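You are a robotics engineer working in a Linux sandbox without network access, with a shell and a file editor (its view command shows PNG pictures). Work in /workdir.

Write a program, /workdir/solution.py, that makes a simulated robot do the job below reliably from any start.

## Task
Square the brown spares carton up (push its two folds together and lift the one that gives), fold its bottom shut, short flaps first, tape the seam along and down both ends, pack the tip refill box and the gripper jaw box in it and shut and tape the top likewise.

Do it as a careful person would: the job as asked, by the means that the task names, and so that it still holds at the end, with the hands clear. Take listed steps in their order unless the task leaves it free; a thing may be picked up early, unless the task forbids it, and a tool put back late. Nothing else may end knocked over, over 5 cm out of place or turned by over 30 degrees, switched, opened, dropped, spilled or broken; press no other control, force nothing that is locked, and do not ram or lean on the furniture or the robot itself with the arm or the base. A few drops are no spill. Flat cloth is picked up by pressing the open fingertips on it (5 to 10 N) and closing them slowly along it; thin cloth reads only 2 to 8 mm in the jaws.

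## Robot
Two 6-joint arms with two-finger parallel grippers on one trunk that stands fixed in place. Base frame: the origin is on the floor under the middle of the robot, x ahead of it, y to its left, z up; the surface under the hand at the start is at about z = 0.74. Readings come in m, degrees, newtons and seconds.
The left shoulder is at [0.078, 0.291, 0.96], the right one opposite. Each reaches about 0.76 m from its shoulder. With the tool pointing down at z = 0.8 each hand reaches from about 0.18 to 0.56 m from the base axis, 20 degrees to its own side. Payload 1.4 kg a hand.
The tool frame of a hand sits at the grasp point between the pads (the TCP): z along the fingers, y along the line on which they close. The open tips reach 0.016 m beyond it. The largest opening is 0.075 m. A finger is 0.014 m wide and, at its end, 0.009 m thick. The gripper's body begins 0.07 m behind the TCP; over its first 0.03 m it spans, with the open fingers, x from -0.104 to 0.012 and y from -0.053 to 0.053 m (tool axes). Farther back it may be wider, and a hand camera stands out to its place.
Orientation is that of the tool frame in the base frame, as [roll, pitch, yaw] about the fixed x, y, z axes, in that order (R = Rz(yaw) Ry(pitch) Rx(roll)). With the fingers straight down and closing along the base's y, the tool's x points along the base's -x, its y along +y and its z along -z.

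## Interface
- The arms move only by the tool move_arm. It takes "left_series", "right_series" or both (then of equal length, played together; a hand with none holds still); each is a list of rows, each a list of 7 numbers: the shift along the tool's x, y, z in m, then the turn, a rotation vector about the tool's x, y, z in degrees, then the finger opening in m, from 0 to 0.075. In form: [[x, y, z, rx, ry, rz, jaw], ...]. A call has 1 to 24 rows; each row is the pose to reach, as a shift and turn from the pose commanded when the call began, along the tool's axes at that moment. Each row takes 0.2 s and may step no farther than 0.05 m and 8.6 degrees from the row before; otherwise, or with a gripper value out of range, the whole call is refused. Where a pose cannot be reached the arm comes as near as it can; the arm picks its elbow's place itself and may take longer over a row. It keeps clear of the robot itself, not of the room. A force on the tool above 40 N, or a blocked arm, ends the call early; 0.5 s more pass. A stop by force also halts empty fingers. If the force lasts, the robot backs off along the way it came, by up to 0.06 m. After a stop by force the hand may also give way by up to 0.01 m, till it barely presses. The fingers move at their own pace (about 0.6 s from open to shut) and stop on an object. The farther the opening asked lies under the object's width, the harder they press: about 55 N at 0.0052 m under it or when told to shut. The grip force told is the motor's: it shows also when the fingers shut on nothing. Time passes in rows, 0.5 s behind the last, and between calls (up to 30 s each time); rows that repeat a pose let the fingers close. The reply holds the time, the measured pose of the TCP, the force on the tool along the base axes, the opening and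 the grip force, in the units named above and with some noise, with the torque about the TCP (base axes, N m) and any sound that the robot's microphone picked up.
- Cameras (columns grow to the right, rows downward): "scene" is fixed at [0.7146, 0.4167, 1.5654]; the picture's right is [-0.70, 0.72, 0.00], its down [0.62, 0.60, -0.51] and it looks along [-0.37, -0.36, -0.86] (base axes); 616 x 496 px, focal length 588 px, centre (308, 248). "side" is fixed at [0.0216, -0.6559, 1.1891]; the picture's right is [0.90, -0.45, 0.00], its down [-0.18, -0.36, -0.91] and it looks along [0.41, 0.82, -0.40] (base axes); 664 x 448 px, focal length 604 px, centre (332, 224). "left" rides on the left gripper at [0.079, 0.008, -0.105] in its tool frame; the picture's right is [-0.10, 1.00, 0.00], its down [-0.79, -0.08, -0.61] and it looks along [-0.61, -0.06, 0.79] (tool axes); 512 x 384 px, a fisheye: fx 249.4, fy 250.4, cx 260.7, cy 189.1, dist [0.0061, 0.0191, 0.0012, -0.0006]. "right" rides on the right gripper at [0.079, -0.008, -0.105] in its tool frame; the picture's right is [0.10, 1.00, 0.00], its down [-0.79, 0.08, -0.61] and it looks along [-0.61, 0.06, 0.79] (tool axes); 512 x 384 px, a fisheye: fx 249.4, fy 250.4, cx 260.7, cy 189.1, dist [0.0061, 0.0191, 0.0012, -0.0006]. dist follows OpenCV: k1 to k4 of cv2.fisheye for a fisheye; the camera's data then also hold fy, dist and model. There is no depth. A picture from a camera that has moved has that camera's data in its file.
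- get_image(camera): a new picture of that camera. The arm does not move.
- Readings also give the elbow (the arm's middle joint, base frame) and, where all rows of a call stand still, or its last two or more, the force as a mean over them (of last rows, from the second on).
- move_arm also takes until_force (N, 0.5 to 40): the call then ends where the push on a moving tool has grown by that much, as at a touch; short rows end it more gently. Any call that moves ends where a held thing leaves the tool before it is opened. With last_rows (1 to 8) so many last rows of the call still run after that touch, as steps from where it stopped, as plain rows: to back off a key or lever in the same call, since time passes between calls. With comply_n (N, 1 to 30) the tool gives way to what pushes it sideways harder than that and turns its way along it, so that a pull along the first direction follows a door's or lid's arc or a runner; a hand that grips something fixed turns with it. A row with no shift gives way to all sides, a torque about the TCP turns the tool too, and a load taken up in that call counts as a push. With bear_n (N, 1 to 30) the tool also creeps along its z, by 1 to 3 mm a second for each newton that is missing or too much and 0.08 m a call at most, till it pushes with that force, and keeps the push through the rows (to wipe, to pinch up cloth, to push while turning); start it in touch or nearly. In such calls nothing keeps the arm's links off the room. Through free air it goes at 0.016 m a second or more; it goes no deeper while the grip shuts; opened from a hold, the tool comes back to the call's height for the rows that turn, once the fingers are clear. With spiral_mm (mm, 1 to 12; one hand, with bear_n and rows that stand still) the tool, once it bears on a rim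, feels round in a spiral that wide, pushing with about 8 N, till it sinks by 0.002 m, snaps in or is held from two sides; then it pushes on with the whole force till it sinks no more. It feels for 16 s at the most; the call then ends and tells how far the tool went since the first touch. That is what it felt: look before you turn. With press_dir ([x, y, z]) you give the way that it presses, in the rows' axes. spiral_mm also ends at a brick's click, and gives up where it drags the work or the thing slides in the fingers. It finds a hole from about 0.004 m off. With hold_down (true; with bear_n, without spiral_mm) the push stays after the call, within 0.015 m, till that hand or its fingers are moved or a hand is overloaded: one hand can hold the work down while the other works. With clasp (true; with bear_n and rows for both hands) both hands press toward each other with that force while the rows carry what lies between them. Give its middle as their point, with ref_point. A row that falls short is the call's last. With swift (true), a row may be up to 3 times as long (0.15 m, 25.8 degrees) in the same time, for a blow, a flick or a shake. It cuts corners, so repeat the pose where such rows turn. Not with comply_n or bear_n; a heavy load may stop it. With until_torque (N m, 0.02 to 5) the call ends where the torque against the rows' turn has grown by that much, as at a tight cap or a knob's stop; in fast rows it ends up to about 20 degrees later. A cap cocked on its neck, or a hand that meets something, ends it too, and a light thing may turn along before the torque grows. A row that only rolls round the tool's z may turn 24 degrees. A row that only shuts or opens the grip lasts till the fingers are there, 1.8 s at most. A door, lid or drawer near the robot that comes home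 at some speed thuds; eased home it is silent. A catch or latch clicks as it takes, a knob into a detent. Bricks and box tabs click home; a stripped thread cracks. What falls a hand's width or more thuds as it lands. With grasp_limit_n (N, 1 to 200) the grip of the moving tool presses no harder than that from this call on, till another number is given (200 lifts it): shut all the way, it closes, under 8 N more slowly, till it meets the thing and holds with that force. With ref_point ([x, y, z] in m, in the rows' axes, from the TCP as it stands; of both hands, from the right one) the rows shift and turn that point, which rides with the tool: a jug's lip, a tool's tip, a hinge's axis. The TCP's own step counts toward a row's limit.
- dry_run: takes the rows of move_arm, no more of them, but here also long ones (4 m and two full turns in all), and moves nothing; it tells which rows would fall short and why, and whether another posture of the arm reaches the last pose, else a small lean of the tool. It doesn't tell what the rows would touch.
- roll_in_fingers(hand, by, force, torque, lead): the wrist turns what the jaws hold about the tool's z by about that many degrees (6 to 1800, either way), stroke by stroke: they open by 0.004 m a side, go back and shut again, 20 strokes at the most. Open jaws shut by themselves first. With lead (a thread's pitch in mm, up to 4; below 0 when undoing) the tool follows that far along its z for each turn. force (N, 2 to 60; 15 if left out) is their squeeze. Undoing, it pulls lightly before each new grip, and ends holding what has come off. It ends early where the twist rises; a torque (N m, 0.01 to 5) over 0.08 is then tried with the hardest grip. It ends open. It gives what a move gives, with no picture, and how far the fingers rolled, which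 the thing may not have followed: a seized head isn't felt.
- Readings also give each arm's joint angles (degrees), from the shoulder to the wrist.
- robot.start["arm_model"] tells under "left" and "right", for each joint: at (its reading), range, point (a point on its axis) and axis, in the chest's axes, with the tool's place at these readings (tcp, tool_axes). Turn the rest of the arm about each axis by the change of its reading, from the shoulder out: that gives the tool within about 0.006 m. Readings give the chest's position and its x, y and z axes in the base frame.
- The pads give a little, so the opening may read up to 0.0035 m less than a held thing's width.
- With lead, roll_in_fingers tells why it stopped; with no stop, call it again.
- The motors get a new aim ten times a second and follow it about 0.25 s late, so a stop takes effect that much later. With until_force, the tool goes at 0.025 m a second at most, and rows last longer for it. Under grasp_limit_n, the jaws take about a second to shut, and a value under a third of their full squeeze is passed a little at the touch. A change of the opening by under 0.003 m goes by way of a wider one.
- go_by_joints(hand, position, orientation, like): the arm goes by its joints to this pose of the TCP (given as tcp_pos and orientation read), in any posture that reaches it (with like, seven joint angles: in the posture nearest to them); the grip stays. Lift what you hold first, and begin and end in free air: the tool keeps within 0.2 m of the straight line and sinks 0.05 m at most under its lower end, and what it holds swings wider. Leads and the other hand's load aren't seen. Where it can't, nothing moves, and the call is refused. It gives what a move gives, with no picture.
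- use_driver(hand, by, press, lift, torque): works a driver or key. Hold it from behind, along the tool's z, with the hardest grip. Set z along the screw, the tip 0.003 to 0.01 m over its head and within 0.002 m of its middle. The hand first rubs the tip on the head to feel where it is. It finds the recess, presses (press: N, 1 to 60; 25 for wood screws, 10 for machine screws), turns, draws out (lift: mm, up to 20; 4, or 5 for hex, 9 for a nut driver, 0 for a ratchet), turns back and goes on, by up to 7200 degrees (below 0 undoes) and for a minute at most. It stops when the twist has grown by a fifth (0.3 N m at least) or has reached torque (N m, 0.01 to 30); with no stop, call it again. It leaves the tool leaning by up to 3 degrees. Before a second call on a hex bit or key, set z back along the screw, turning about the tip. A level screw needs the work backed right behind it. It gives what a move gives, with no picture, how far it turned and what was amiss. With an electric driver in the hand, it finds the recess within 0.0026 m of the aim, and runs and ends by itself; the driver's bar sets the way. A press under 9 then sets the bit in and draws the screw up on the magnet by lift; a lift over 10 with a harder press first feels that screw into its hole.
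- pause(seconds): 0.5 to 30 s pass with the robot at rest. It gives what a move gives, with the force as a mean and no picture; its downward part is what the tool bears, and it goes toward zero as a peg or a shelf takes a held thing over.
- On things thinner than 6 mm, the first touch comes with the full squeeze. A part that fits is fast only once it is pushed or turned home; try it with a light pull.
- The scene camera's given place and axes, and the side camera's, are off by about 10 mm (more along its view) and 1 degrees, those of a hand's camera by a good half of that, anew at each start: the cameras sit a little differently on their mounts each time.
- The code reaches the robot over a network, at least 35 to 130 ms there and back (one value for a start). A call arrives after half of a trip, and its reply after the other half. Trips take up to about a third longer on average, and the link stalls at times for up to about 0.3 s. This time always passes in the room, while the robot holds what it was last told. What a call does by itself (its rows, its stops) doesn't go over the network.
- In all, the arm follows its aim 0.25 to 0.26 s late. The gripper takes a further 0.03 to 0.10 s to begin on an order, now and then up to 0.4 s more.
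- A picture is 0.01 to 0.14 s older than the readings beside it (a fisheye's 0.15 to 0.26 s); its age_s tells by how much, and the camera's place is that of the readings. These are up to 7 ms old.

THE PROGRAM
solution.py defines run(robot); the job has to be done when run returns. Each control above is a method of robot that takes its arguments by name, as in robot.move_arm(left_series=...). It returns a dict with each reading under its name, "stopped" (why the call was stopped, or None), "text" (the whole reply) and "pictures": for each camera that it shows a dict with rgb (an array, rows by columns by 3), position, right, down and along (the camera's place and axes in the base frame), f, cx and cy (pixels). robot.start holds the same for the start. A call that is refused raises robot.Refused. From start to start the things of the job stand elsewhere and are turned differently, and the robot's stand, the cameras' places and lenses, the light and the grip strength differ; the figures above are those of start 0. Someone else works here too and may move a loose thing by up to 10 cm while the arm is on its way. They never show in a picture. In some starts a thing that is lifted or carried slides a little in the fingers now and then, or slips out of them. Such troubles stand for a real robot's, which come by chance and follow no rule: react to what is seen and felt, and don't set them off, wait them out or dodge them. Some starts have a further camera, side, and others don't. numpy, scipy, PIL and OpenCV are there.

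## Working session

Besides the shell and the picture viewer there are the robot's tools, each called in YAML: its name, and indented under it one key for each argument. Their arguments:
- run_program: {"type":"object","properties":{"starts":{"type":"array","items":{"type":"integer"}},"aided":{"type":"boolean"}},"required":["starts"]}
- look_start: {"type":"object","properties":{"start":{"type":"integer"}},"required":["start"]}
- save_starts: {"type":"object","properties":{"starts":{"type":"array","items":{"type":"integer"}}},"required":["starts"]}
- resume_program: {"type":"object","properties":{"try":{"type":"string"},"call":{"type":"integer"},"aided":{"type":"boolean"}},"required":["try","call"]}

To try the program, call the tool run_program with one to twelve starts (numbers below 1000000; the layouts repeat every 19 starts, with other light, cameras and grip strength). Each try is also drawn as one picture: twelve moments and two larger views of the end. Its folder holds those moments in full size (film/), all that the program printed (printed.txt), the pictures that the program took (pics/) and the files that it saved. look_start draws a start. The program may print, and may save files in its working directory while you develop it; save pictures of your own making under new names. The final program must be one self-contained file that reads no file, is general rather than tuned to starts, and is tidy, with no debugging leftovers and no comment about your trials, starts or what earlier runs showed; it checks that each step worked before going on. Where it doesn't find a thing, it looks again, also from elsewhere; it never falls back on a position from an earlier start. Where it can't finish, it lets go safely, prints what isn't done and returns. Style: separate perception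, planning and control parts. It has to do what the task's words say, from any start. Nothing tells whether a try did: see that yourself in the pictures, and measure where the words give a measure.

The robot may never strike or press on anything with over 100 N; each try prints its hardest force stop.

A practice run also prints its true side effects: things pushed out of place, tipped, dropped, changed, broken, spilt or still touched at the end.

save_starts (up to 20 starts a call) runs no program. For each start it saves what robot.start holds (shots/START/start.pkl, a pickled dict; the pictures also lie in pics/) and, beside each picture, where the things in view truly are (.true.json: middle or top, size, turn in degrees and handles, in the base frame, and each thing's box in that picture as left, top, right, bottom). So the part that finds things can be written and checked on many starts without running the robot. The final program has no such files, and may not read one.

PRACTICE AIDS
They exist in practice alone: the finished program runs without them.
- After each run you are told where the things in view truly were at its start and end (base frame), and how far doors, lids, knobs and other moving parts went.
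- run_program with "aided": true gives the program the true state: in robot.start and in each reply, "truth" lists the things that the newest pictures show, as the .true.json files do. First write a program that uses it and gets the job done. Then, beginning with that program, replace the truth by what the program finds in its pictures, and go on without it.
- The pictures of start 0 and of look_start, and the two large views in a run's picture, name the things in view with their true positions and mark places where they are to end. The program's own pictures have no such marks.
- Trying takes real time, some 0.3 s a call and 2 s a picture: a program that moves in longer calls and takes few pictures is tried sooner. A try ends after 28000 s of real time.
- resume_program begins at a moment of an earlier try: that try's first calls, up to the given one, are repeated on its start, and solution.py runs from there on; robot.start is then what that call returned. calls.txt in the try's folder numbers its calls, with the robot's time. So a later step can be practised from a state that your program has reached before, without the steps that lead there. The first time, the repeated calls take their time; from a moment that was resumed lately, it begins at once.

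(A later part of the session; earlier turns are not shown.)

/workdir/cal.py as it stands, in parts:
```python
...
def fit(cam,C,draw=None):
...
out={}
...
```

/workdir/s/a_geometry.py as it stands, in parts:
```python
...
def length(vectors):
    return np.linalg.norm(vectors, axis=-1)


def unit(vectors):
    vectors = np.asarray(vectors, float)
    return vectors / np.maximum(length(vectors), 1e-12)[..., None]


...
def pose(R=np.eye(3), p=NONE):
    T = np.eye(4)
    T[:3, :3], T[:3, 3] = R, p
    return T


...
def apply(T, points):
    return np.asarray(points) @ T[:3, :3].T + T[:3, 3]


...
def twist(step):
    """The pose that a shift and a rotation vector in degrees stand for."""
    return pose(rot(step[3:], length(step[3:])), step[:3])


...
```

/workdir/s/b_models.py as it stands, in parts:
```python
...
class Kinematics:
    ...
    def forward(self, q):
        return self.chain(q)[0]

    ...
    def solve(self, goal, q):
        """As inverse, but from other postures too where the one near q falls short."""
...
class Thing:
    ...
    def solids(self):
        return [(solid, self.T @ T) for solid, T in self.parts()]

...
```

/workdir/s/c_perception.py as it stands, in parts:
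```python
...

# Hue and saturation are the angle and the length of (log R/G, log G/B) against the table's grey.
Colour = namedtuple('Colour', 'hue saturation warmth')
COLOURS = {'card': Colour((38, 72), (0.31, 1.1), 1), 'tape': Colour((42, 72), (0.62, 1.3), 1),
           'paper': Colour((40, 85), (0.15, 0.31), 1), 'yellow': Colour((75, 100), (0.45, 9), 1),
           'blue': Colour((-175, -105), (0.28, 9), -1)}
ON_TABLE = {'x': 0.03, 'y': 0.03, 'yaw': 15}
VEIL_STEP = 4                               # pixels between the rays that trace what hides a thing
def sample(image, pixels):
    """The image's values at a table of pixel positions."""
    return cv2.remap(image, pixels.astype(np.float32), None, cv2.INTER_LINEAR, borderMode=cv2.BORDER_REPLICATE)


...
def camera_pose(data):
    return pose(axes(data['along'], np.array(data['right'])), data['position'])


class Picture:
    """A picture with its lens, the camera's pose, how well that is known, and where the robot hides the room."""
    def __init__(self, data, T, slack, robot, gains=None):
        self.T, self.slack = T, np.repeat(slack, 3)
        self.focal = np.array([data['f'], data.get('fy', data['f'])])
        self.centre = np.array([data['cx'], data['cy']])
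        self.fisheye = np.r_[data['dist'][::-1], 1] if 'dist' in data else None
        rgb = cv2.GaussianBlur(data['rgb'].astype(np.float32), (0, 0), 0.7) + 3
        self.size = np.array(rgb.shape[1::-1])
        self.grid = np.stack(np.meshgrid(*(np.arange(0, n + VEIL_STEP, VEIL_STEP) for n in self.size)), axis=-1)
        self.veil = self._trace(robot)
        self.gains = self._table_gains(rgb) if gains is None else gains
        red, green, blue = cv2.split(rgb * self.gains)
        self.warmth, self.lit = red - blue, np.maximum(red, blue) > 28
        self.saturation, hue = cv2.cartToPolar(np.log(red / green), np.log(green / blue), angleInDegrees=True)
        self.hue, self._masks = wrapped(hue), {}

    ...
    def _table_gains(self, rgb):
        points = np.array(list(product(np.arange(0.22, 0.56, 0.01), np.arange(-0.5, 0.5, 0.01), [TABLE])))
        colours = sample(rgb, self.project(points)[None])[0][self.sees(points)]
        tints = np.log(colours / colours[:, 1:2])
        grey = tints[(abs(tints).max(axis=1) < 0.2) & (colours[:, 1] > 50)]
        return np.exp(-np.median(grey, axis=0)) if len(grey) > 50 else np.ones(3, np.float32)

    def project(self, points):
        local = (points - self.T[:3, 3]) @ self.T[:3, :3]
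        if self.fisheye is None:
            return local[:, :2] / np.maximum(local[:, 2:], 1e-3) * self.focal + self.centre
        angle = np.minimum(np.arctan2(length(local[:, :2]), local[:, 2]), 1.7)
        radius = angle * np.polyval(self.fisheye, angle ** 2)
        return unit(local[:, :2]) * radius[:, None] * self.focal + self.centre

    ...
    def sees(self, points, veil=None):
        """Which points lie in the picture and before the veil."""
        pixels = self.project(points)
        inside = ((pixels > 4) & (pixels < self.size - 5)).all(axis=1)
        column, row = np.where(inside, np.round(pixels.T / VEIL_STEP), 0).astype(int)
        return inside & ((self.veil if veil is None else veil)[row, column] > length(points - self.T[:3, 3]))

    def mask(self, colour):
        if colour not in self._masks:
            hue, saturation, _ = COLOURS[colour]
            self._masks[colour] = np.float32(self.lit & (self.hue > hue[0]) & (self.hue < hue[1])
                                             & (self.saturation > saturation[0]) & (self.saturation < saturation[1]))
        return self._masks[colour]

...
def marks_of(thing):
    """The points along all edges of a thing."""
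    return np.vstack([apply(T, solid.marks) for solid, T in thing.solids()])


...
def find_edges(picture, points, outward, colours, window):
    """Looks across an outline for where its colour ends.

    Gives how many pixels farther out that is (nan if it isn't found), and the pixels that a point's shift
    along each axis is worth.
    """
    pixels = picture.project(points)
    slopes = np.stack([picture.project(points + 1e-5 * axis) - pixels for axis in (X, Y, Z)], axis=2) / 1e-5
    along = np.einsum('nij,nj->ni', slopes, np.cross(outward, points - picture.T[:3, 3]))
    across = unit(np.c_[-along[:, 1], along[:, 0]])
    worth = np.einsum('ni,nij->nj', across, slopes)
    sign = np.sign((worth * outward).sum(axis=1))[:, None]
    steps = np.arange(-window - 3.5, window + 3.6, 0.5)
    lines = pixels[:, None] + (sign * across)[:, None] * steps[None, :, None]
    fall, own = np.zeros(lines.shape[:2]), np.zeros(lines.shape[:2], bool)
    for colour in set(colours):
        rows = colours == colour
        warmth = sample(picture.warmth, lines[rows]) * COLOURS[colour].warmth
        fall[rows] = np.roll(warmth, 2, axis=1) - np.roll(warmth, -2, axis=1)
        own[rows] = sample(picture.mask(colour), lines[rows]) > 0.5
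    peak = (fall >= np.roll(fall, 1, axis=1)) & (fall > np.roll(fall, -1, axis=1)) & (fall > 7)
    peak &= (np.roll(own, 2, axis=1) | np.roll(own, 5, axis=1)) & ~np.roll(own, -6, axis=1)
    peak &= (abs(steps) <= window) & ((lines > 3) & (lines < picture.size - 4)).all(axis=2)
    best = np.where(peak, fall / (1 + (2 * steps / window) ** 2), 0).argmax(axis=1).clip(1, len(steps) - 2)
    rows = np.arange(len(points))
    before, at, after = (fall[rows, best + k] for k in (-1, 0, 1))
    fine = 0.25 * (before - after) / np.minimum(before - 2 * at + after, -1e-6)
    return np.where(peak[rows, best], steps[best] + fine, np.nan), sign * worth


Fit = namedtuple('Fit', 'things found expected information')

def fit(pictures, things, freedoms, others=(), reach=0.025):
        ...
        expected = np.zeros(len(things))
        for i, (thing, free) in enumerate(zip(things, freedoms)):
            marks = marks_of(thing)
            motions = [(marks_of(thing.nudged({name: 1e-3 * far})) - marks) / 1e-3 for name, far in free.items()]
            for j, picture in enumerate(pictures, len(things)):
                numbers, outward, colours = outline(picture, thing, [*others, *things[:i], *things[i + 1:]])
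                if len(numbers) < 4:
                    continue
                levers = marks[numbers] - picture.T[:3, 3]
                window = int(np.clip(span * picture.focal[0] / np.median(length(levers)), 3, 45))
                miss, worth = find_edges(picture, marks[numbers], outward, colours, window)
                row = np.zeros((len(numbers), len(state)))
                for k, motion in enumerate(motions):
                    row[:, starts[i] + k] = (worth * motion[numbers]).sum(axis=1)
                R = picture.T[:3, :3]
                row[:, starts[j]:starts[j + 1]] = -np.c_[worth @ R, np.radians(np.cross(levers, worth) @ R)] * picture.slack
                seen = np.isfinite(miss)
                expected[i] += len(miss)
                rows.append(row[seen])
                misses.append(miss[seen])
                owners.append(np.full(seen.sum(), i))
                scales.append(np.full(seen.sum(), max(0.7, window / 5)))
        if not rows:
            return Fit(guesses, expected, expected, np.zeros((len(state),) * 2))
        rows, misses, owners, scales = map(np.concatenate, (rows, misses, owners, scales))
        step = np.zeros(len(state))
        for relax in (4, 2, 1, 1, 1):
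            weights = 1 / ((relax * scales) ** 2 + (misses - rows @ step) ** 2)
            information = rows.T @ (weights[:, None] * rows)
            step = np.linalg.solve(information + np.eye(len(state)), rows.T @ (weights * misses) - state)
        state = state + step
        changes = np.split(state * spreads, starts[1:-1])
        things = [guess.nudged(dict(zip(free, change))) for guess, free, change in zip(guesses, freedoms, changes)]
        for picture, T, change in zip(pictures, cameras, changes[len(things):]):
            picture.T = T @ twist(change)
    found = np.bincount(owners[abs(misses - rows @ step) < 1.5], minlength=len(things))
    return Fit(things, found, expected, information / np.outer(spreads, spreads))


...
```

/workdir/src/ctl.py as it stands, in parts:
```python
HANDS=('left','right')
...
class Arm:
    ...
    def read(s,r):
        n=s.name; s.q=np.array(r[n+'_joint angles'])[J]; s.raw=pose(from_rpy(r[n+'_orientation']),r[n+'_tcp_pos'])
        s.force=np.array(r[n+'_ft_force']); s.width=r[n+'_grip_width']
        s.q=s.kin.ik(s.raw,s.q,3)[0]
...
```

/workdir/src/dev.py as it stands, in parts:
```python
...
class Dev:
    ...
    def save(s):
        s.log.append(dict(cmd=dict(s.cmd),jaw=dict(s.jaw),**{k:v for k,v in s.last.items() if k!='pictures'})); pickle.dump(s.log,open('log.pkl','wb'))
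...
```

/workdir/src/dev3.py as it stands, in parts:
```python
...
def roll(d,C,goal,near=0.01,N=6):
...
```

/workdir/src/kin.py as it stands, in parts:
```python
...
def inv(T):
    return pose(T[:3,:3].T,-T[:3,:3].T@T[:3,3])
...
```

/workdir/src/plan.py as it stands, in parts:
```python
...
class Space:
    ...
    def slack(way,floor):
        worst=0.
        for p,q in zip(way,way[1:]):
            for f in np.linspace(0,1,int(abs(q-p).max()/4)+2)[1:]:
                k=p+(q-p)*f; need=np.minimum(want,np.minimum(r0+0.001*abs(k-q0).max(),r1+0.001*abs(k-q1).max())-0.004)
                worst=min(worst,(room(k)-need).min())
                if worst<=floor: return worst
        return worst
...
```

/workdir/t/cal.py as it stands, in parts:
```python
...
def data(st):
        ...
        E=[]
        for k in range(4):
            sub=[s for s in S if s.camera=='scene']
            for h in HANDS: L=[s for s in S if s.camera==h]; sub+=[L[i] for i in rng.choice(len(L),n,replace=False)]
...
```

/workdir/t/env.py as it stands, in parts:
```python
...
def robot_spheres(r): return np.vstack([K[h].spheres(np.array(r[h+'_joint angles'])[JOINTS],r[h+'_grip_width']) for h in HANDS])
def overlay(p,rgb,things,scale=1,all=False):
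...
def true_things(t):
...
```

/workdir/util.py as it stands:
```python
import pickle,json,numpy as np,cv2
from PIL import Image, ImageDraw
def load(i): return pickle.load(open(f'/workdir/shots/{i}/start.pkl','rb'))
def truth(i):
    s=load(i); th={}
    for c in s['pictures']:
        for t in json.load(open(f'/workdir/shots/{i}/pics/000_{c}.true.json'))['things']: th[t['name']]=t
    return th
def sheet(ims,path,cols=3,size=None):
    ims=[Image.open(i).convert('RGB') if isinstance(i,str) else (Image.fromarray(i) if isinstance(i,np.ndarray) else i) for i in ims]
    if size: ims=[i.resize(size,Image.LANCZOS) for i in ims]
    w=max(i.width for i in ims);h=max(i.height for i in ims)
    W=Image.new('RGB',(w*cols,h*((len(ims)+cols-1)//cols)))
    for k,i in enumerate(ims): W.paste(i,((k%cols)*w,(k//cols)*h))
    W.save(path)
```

```bash
cd /workdir && cat > t/f1.py <<'E'
exec(open('/workdir/t/env.py').read())
ims=[]
for i,h in ((0,'left'),(3,'right'),(7,'left')):
    s=load(i); d=s['pictures'][h]; raw=pose(Rotation.from_euler('xyz',s[h+'_orientation'],degrees=True).as_matrix(),s[h+'_tcp_pos'])
    p=Picture(d,inv(raw)@camera_pose(d),(0.012,1.2),robot_spheres(s),np.ones(3,np.float32)); im=(255*(d['rgb']/255.)**0.6).astype(np.uint8); k=3; im=cv2.resize(im,None,fx=k,fy=k,interpolation=cv2.INTER_CUBIC)
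    for y in(-1,1):
        for q in p.project(np.array([[x,y*0.0375,z] for x in(-.007,0,.007) for z in(0.016,0,-0.02)])): cv2.circle(im,tuple(np.round((q+.5)*k-.5).astype(int)),2,(255,0,0),-1)
    ims.append(im[140*k:330*k,70*k:450*k])
sheet(ims[:2],'tmp/a.png',1)
E
python3 t/f1.py; grep -h touch runs/02[12]*/printed.txt
```

```text
touch 0.0008 0.0046
touch 0.0012 0.0047
```

View /workdir/tmp/a.png

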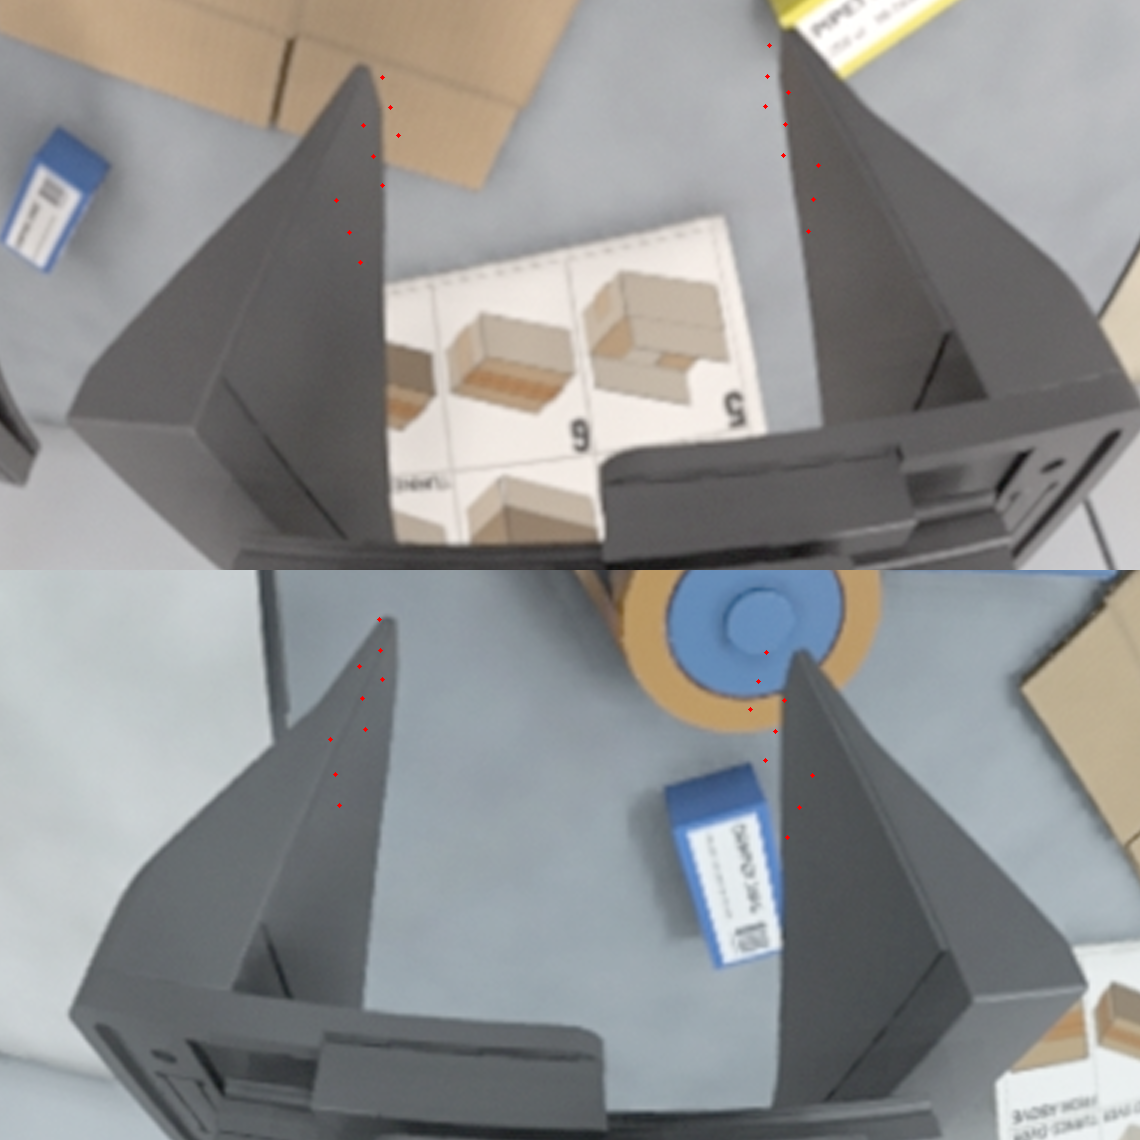

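```bash
cd /workdir && python3 - <<'E'
import re
s=open('s/c_perception.py').read()
s=s.replace('''# Hue and saturation are the angle and the length of (log R/G, log G/B) against the table's grey.
Colour = namedtuple('Colour', 'hue saturation warmth')
COLOURS = {'card': Colour((38, 72), (0.31, 1.1), 1), 'tape': Colour((42, 72), (0.62, 1.3), 1),
           'paper': Colour((40, 85), (0.15, 0.31), 1), 'yellow': Colour((75, 100), (0.45, 9), 1),
           'blue': Colour((-175, -105), (0.28, 9), -1)}
''','''# Hue and saturation are the angle and the length of (log R/G, log G/B), with the table taken as a grey of 120.
# The contrast is the mix of red, green and blue that falls at the edge of a patch.
Colour = namedtuple('Colour', 'hue saturation brightness contrast')
ANY = (-np.inf, np.inf)
COLOURS = {'card': Colour((38, 72), (0.31, 1.1), (28, 999), (1, 0, -1)),
           'tape': Colour((42, 72), (0.62, 1.3), (28, 999), (1, 0, -1)),
           'yellow': Colour((75, 100), (0.45, 9), (28, 999), (1, 0, -1)),
           'blue': Colour((-175, -105), (0.28, 9), (28, 999), (-1, 0, 1)),
           'paper': Colour((0, 110), (0.04, 0.25), (160, 999), (0.5, 0.2, 0)),
           'finger': Colour(ANY, (0, 0.25), (0, 85), (-0.3, -0.3, -0.3))}
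''')
s=s.replace('''        red, green, blue = cv2.split(rgb * self.gains)
        self.warmth, self.lit = red - blue, np.maximum(red, blue) > 28
''','''        self.rgb = rgb * self.gains
        red, green, blue = cv2.split(self.rgb)
        self.brightness = np.maximum(red, blue)
''')
s=s.replace('''        grey = tints[(abs(tints).max(axis=1) < 0.2) & (colours[:, 1] > 50)]
        return np.exp(-np.median(grey, axis=0)) if len(grey) > 50 else np.ones(3, np.float32)
''','''        grey = colours[(abs(tints).max(axis=1) < 0.2) & (colours[:, 1] > 50)]
        return 120 / np.median(grey, axis=0) if len(grey) > 50 else np.ones(3, np.float32)
''')
s=s.replace('''            hue, saturation, _ = COLOURS[colour]
            self._masks[colour] = np.float32(self.lit & (self.hue > hue[0]) & (self.hue < hue[1])
                                             & (self.saturation > saturation[0]) & (self.saturation < saturation[1]))
''','''            measures = zip((self.hue, self.saturation, self.brightness), COLOURS[colour])
            self._masks[colour] = np.float32(np.all([(low <= m) & (m < high) for m, (low, high) in measures], axis=0))
''')
s=s.replace('''        warmth = sample(picture.warmth, lines[rows]) * COLOURS[colour].warmth
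        fall[rows] = np.roll(warmth, 2, axis=1) - np.roll(warmth, -2, axis=1)
''','''        contrast = sample(picture.rgb, lines[rows]) @ COLOURS[colour].contrast
        fall[rows] = np.roll(contrast, 2, axis=1) - np.roll(contrast, -2, axis=1)
''')
s=s.replace('''Fit = namedtuple(''','''def camera_effects(picture, points, worth):
    """By how many pixels each point crosses its edge as the camera shifts or turns by its slack."""
    R, levers = picture.T[:3, :3], points - picture.T[:3, 3]
    return -np.c_[worth @ R, np.radians(np.cross(levers, worth) @ R)] * picture.slack


def robust_step(effects, misses, scales, state):
    """The step that takes up most of the misses, heedless of wild ones, while it keeps the state near zero."""
    step = np.zeros(len(state))
    for relax in (4, 2, 1, 1, 1):
        weights = 1 / ((relax * scales) ** 2 + (misses - effects @ step) ** 2)
        information = effects.T @ (weights[:, None] * effects)
        step = np.linalg.solve(information + np.eye(len(state)), effects.T @ (weights * misses) - state)
    return step, information


Fit = namedtuple(''')
s=s.replace('''                levers = marks[numbers] - picture.T[:3, 3]
                window = int(np.clip(span * picture.focal[0] / np.median(length(levers)), 3, 45))
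''','''                distance = np.median(length(marks[numbers] - picture.T[:3, 3]))
                window = int(np.clip(span * picture.focal[0] / distance, 3, 45))
''')
s=s.replace('''                R = picture.T[:3, :3]
                row[:, starts[j]:starts[j + 1]] = -np.c_[worth @ R, np.radians(np.cross(levers, worth) @ R)] * picture.slack
''','''                row[:, starts[j]:starts[j + 1]] = camera_effects(picture, marks[numbers], worth)
''')
s=s.replace('''        step = np.zeros(len(state))
        for relax in (4, 2, 1, 1, 1):
            weights = 1 / ((relax * scales) ** 2 + (misses - rows @ step) ** 2)
            information = rows.T @ (weights[:, None] * rows)
            step = np.linalg.solve(information + np.eye(len(state)), rows.T @ (weights * misses) - state)
''','''        step, information = robust_step(rows, misses, scales, state)
''')
open('s/c_perception.py','w').write(s)
E
cat > t/f2.py <<'E'
exec(open('/workdir/t/cal.py').read().split("if __name__")[0])
np.set_printoptions(precision=4)
def marks(x,jaw):
    E=[((x[0],0,0.006),(x[1],0,-0.02),-Y),((0.003,x[2],0.010),(0.005,x[3],-0.008),Y),((0.006,x[4],-0.018),(0.008,x[5],-0.042),Y)]
    P=[];O=[]
    for a,b,o in E:
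        for s in(1,-1):
            m=np.array([1,s,1]); p=(np.linspace(a,b,10)+Y*jaw/2)*m; out=unit(np.cross(p-[0.079,0,-0.105],p[-1]-p[0])); P.append(p); O.append(out*np.sign(out@(o*m))[:,None])
    return np.vstack(P),np.vstack(O)
def gn(p,P,O):
    T=p.T; st=np.zeros(6)
    for w in(16,10,5,3,3):
        m,worth=find_edges(p,P,O,np.full(len(P),'finger'),w); ok=np.isfinite(m); A=camera_effects(p,P,worth)[ok]; step,inf=robust_step(A,m[ok],max(0.7,w/5),st); st=st+step; p.T=T@twist(st*p.slack)
    return st*p.slack
if __name__=='__main__':
  pics=[]
  for i in range(19):
    s=load(i)
    for h in HANDS:
        d=s['pictures'][h]; raw=pose(Rotation.from_euler('xyz',s[h+'_orientation'],degrees=True).as_matrix(),s[h+'_tcp_pos']); p=Picture(d,camera_pose(d),(0.006,0.5),robot_spheres(s)); p.T0=inv(raw)@p.T; p.jaw=0.075; p.raw=d['rgb']; pics.append(p)
  x=np.array([-0.013,-0.045,0.004,0.009,0.015,0.03])
  for it in range(7):
    rows=[];ms=[];E=[]
    for p in pics:
        p.T=p.T0; P,O=marks(x,p.jaw); e=gn(p,P,O); E.append(e); m,worth=find_edges(p,P,O,np.full(len(P),'finger'),8 if it<3 else 3); ok=np.isfinite(m)
        B=np.stack([((marks(x+1e-4*v,p.jaw)[0]-P)*worth).sum(1)/1e-4 for v in np.eye(6)],1)[ok]; A=camera_effects(p,P,worth)[ok]; w=1/(0.5+m[ok]**2); r=m[ok]+A@(e/p.slack)
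        Wm=np.linalg.inv(np.diag(1/w)+A@A.T); rows.append(B.T@Wm@B); ms.append(B.T@Wm@r); p.r=m
    x=x+np.linalg.solve(sum(rows),sum(ms)); E=np.array(E)*[1e3,1e3,1e3,1,1,1]; print(x,np.nanmedian(abs(np.array([p.r for p in pics]))),np.mean(np.isfinite([p.r for p in pics])))
  np.set_printoptions(precision=1); print(E.mean(0),E.std(0),E[[2,3,24,25]]); np.save('/workdir/tmp/fx.npy',x)
  ims=[]
  for p in pics[:4]:
    im=cv2.resize((255*(p.raw/255.)**0.6).astype(np.uint8),None,fx=2,fy=2)
    for q in p.project(marks(x,0.075)[0]): cv2.circle(im,tuple(np.round((q+.5)*2-.5).astype(int)),1,(255,0,0),-1)
    ims.append(im[280:600,220:820])
  sheet(ims,'/workdir/tmp/a.png',2)
  for st in(1,12):
    D=data(st)
    for h in HANDS:
        L=[d for d in D if d[0]==h]; d=dict(L[0][3]['pic'],rgb=np.median([l[3]['pic']['rgb'] for l in L[:10]],0)); p=Picture(d,L[0][2],(0.006,0.5),np.array([[9,9,9,.01]]),np.ones(3,np.float32)); print(st,h,gn(p,*marks(x,0.075))*[1e3,1e3,1e3,1,1,1],[round(float(Picture(l[3]['pic'],camera_pose(l[3]['pic']),(0,0),robot_spheres(l[3]['last'])).gains[1]),2) for l in L[:8]])
E
python3 t/f2.py
```

```text
[-0.0176 -0.0331  0.0032  0.005   0.0067  0.0205] 1.6187445487813261 0.7328947368421053
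[-0.0162 -0.0333  0.0049  0.0064  0.0091  0.0161] 0.28328567775300156 0.9214912280701755
[-0.018  -0.0352  0.0045  0.006   0.0083  0.0159] 0.19196357998090002 0.9530701754385965
[-0.0185 -0.0354  0.0044  0.0059  0.0082  0.0159] 0.0869031522043073 0.9377192982456141
[-0.0185 -0.0354  0.0044  0.0059  0.0082  0.0159] 0.08018166560291118 0.9372807017543859
[-0.0185 -0.0354  0.0044  0.0059  0.0081  0.0159] 0.07960544932072217 0.9368421052631579
[-0.0185 -0.0354  0.0044  0.0059  0.0081  0.0159] 0.07827171914324618 0.9359649122807018
[-0.3  0.   5.2 -0.   0.   0.1] [3.2 3.2 6.4 0.3 0.2 0.3] [[-0.9  6.6 -4.7 -0.3  0.   0.2]
 [ 0.8  1.  14.5  0.   0.2  0. ]
 [-1.3 -0.1  3.5  0.2  0.5  0.6]
 [ 4.4  0.6  5.  -0.2 -0.2 -0.3]]
1 left [-0.6  6.5 -5.5 -0.   0.1  0.2] [1.2, 1.23, 0.95, 1.31, 1.24, 1.09, 1.31, 1.3]
1 right [-0.6  1.4 13.3  0.3 -0.1 -0.3] [1.35, 1.17, 1.25, 1.22, 1.21, 1.34, 1.26, 1.56]
12 left [-1.5  0.2  2.9  0.4  0.4  0.5] [1.4, 1.3, 1.24, 1.43, 1.33, 1.36, 1.12, 1.1]
12 right [ 3.6 -0.   5.3 -0.3 -0.3 -0.4] [1.15, 1.32, 1.28, 1.34, 1.33, 1.37, 1.43, 1.43]
```

View /workdir/tmp/a.png

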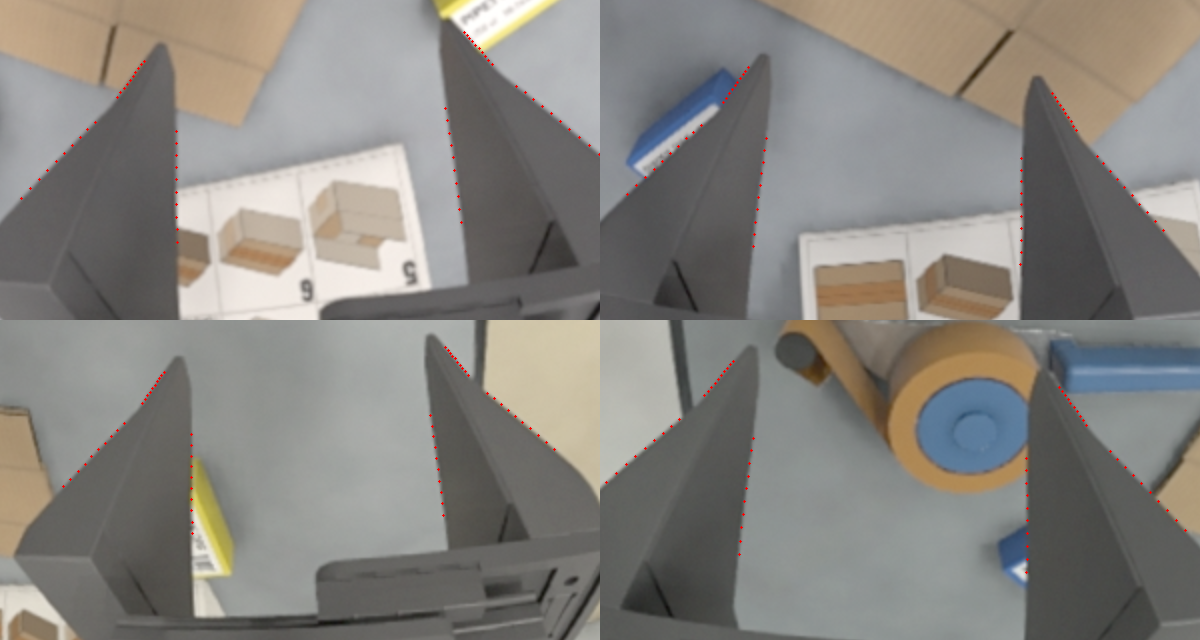

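```bash
cd /workdir && python3 - <<'E'
s=open('t/f2.py').read()
s=s.replace("((x[0],0,0.006),(x[1],0,-0.02),-Y)","((x[0],x[6],0.006),(x[1],x[6],-0.02),-Y)").replace("x=np.array([-0.013,-0.045,0.004,0.009,0.015,0.03])","x=np.array([-0.0185,-0.0354,0.0044,0.0059,0.0081,0.0159,0])").replace("for v in np.eye(6)]","for v in np.eye(7)]").replace("range(7):\n    rows","range(4):\n    rows")
s=s.replace("[round(float(Picture(l[3]['pic'],camera_pose(l[3]['pic']),(0,0),robot_spheres(l[3]['last'])).gains[1]),2) for l in L[:8]]","''")
open('t/f2.py','w').write(s)
E
python3 t/f2.py
cat > t/g1.py <<'E'
exec(open('/workdir/t/cal.py').read().split("if __name__")[0])
ims=[]
for st in(1,12):
    TT=true_things(truth(st)); off,cams=pickle.load(open(f'/workdir/tmp/calib{st}.pkl','rb')); n=0
    L=[]
    for h,q,m,d in data(st):
        if h!='right': continue
        p=Picture(d['pic'],K[h].forward(q+off[h])@cams[h],(0.006,1),robot_spheres(d['last']))
        if p.sees(marks_of(TT['tape gun'])).mean()>0.9: L.append((length(p.T[:3,3]-apply(TT['tape gun'].T,[0,.15,0])),p,d))
    print(len(L))
    for _,p,d in sorted(L,key=lambda l:l[0])[:6:2]:
        f=fit([p],[TT['carton']],[{}]); g=TT['tape gun']; im=overlay(p,d['pic']['rgb'],[g],3,True); c=(p.project(apply(g.T,[[0,.14,0]]))[0]*3).astype(int); ims.append(Image.fromarray(im).crop((c[0]-250,c[1]-220,c[0]+250,c[1]+220)))
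sheet(ims,'tmp/a.png',3)
E
python3 t/g1.py
```

```text
[-0.0214 -0.0382  0.0071  0.0086  0.0112  0.019   0.002 ] 0.08344052614333142 0.9649122807017544
[-0.024  -0.0406  0.0077  0.0092  0.012   0.0197  0.0028] 0.08148536406587052 0.9548245614035088
[-0.0249 -0.0415  0.0078  0.0093  0.0122  0.0199  0.003 ] 0.07488643557912984 0.9574561403508772
[-0.0253 -0.0419  0.0078  0.0094  0.0122  0.0199  0.0031] 0.07020751017887224 0.9399122807017544
[-0.3 -1.7 -0.   0.   0.1  0.1] [3.4 3.4 6.8 0.3 0.2 0.3] [[ -1.    5.4 -10.9  -0.3   0.    0.2]
 [  0.7  -0.8   9.7  -0.1   0.2  -0. ]
 [ -1.5  -1.6  -2.4   0.3   0.6   0.6]
 [  4.6  -1.1  -0.4  -0.2  -0.2  -0.3]]
1 left [ -0.8   5.3 -11.8   0.    0.2   0.2] 
1 right [-0.7 -0.2  8.5  0.3 -0.1 -0.3] 
12 left [-1.9 -1.6 -2.9  0.3  0.6  0.5] 
12 right [ 4.  -1.6 -0.3 -0.2 -0.3 -0.4] 
2
1
```

View /workdir/tmp/a.png

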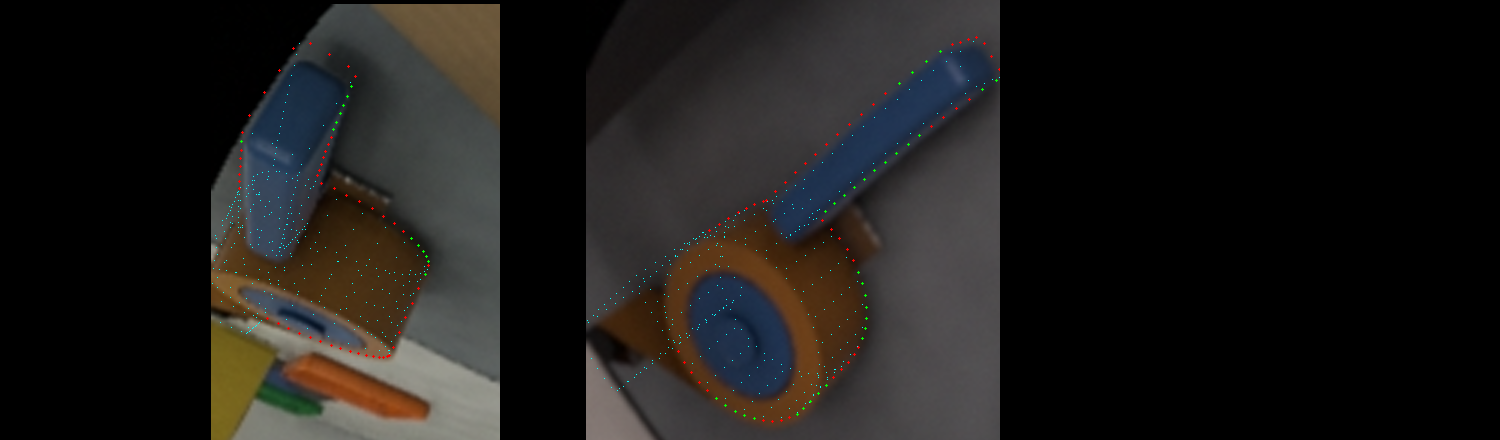

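```bash
cd /workdir && cut -c1-150 runs/022_start1/printed.txt | grep -v '^\[' | head -20; echo; cut -c1-150 runs/023_start1/printed.txt | grep -v '^\[' | head -20; python3 - <<'E'
import pickle,glob,re,collections
c=collections.Counter(); st=collections.Counter()
for f in glob.glob('runs/0[2-4]*/log.pkl'):
    for e in pickle.load(open(f,'rb')):
        if e.get('stopped'): st[re.sub(r'[\d.]+','#',e['stopped'])[:230]]+=1
        for l in e['text'].split('\n'):
            if not l.startswith(('left_','right_','chest','t:')): c[re.sub(r'-?[\d.]+','#',l)[:200]]+=1
for k,v in c.most_common(22): print(v,k)
print(st, e.keys())
E
```

```text
dragged [378  43 746] yaw-92 uz0.00 v[ 1.   -0.04 -0.  ] wall2 B:f0,r-0,b0,l0 T:f0,r-0,b0,l0
touch 0.0012 0.0047
meet -0.1188 0.2304 0.0056 2.0
7 0.03 0.3425 2.0 0.08
10 0.03 0.3409 2.0 0.08
13 0.03 0.3392 2.4000000000000057 0.08
16 0.03 0.3347 15.699999999999989 -0.0
l [386 242 754] e[ 0 -2  0] a1 F[ 0 12  6] w0 | r [ 370 -120  792] e[-1 11  8] a1 F[ -1 -12   2] w0
popped [378  65 763] yaw-92 uz-0.00 v[ 1.   -0.04  0.  ] wall16 B:f0,r-0,b0,l0 T:f0,r-0,b0,l0
45 [379  78 791] yaw-92 uz-0.00 v[ 1.   -0.04  0.  ] wall39 B:f0,r-0,b0,l0 T:f0,r-0,b0,l0
65 [379  79 804] yaw-92 uz0.11 v[ 1.   -0.04 -0.  ] wall32 B:f0,r-0,b0,l0 T:f0,r-0,b0,l0
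STOP stopped in row 4 (left hand): the force on the tool passed its limit at 41 N (the readings are from after the stop); the commanded pose is now th
l [391 244 756] e[0 1 0] a0 F[1 1 1] w0 | r [ 367 -101  875] e[ 0 -2 -1] a1 F[ 0 -2  0] w0
85 [379  72 805] yaw-94 uz0.11 v[ 1.   -0.07 -0.01] wall34 B:f0,r-0,b0,l0 T:f0,r-0,b0,l0
alone [386  98 760] yaw-91 uz-0.02 v[ 1.   -0.01  0.  ] wall13 B:f0,r0,b0,l0 T:f0,r1,b0,l0
r [374 -50 880] e[ 0 -1 -8] a1 F[-2 -1  0] w0
100 [386  99 759] yaw-91 uz0.00 v[ 1.   -0.01  0.  ] wall13 B:f0,r0,b0,l0 T:f0,r1,b0,l0
r [376 -16 867] e[ 0 -3 -9] a2 F[-1 -2  0] w0
115 [386  99 759] yaw-91 uz0.00 v[ 1.   -0.01  0.  ] wall13 B:f0,r0,b0,l0 T:f0,r1,b0,l0
r [375  14 847] e[ -2  -3 -10] a2 F[-2 -1  0] w0

popped [379  65 763] yaw-92 uz-0.00 v[ 1.   -0.04  0.  ] wall16 B:f0,r-0,b0,l0 T:f0,r-0,b0,l0
-0.09728907209455641 0.0007122387670432939 [ 0.237 -0.001  0.043]
45 [380  83 795] yaw-92 uz-0.01 v[ 1.   -0.03  0.  ] wall46 B:f0,r-0,b0,l0 T:f0,r-0,b0,l0
65 [381 102 811] yaw-91 uz-0.00 v[ 1.   -0.03  0.01] wall65 B:f0,r-0,b0,l0 T:f0,r-0,b0,l0
l [388 254 754] e[2 8 7] a2 F[-4  2  9] w0 | r [376  -6 892] e[-1 -5  0] a1 F[-2 -4  3] w0
85 [381 124 817] yaw-92 uz-0.04 v[ 1.   -0.03  0.  ] wall84 B:f0,r-0,b0,l0 T:f0,r-0,b0,l0
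alone [381 131 813] yaw-92 uz-0.00 v[ 1.   -0.03 -0.  ] wall82 B:f0,r-0,b0,l0 T:f0,r-0,b0,l0
r [377  32 893] e[-1 -3  3] a1 F[-2 -3  5] w0
100 [381 147 813] yaw-92 uz0.00 v[ 1.   -0.03  0.  ] wall94 B:f0,r-0,b0,l0 T:f0,r-0,b0,l0
r [377  74 884] e[-2  3  4] a1 F[-3 -2  5] w0
115 [382 169 808] yaw-92 uz0.00 v[ 1.   -0.03  0.  ] wall113 B:f0,r-0,b0,l0 T:f0,r-0,b0,l0
r [378 108 861] e[-2  7  1] a1 F[-3 -1  3] w0
130 [383 187 796] yaw-92 uz0.00 v[ 1.   -0.03 -0.  ] wall131 B:f0,r-0,b0,l0 T:f0,r-0,b0,l0
r [383 115 847] e[ 2 -1  1] a1 F[-3 -4  4] w0
138 [385 197 793] yaw-92 uz-0.00 v[ 1.   -0.03  0.  ] wall135 B:f0,r-0,b0,l0 T:f0,r-0,b0,l0
r [371  61 859] e[ -8  -9 -21] a4 F[2 1 0] w0
115 [381 175 811] yaw-93 uz0.00 v[ 1.   -0.05 -0.  ] wall104 B:f0,r-0,b0,l0 T:f0,r-0,b0,l0
r [367   3 875] e[-10  -8 -17] a4 F[2 2 0] w0
90 [380 149 812] yaw-93 uz0.00 v[ 1.   -0.06 -0.  ] wall80 B:f0,r-0,b0,l0 T:f0,r-0,b0,l0
free [380 149 812] yaw-93 uz-0.00 v[ 1.   -0.06 -0.  ] wall80 B:f0,r-0,b0,l0 T:f0,r-0,b0,l0
588 right joints allow a turn about the tool's z of: [#, #]
458 left joints allow a turn about the tool's z of: [#, #]
115 stops so far: #, the hardest at # N
38 stops so far: #
25 heard: rip
14 heard: rip, rip
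7 heard: snap
4 right hand out of reach, approached as far as the arm can: row # (row #: the arm would meet the other arm; short by # m and # degrees)
4 left hand out of reach, approached as far as the arm can: row # (row #: the arm would meet the robot's body; short by # m and # degrees)
4 the left forearm leant on something, up to # N
3 left hand out of reach, approached as far as the arm can: row # (row #: the arm would meet the other arm; short by # m and # degrees)
3 heard: rip, rip, rip
2 the right forearm leant on something, up to # N
2 stopped in row # (left hand): the force on the tool passed its limit at # N (the readings are from after the stop); the commanded pose is now the measured one
2 stopped in row # (right hand): the force on the tool passed its limit at # N (the readings are from after the stop); the commanded pose is now the measured one
2 stopped in row # (left hand): the arm was blocked (hand on something outside); the commanded pose is now the measured one
1 stopped in row # (left hand): the arm was blocked (hand on the other arm); the commanded pose is now the measured one
1 heard: snap, rip, rip
1 heard: snap, rip
1 left hand out of reach, approached as far as the arm can: row # (row #: joint # at its end (# is at the shoulder); short by # m and # degrees)
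1 heard: rip, snap
Counter({'stopped in row # (left hand): the force on the tool passed its limit at # N (the readings are from after the stop); the commanded pose is now the measured one': 2, 'stopped in row # (right hand): the force on the tool passed its limit at # N (the readings are from after the stop); the commanded pose is now the measured one': 2, 'stopped in row # (left hand): the arm was blocked (hand on something outside); the commanded pose is now the measured one': 2, 'stopped in row # (left hand): the arm was blocked (hand on the other arm); the commanded pose is now the measured one': 1}) dict_keys(['arms', 'mem', 'cmd', 'stopped', 'text', 't', 'left_tcp_pos', 'left_orientation', 'left_ft_force', 'left_moment', 'left_grip_width', 'left_finger_force', 'left_joint angles', 'left_elbow', 'right_tcp_pos', 'right_orientation', 'right_ft_force', 'right_moment', 'right_grip_width', 'right_finger_force', 'right_joint angles', 'right_elbow', "right joints allow a turn about the tool's z of", 'chest position', 'chest axes', 'heard', 'truth'])
```

```bash
cd /workdir && cat > t/lay.py <<'E'
exec(open('/workdir/t/env.py').read())
from PIL import ImageDraw
ims=[]
for i in range(19):
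    T=true_things(truth(i)); im=Image.new('RGB',(300,190),'white'); d=ImageDraw.Draw(im); px=lambda p:(150-p[1]*220,215-p[0]*240)
    d.rectangle([px((0.56,0.36)),px((0.2,-0.31))],outline='gray')
    for n,t in T.items():
        for s,M in t.solids():
            h=cv2.convexHull(np.float32([px(p) for p in apply(M,s.corners)]))[:,0]; d.polygon([tuple(p) for p in h.tolist()],outline={'card':'brown','tape':'orange','yellow':'gold','blue':'blue'}.get(s.colour,'black'))
    d.text((2,2),str(i),fill='red'); ims.append(im)
sheet(ims,'tmp/a.png',5)
E
python3 t/lay.py
```

```text
(no output)
```

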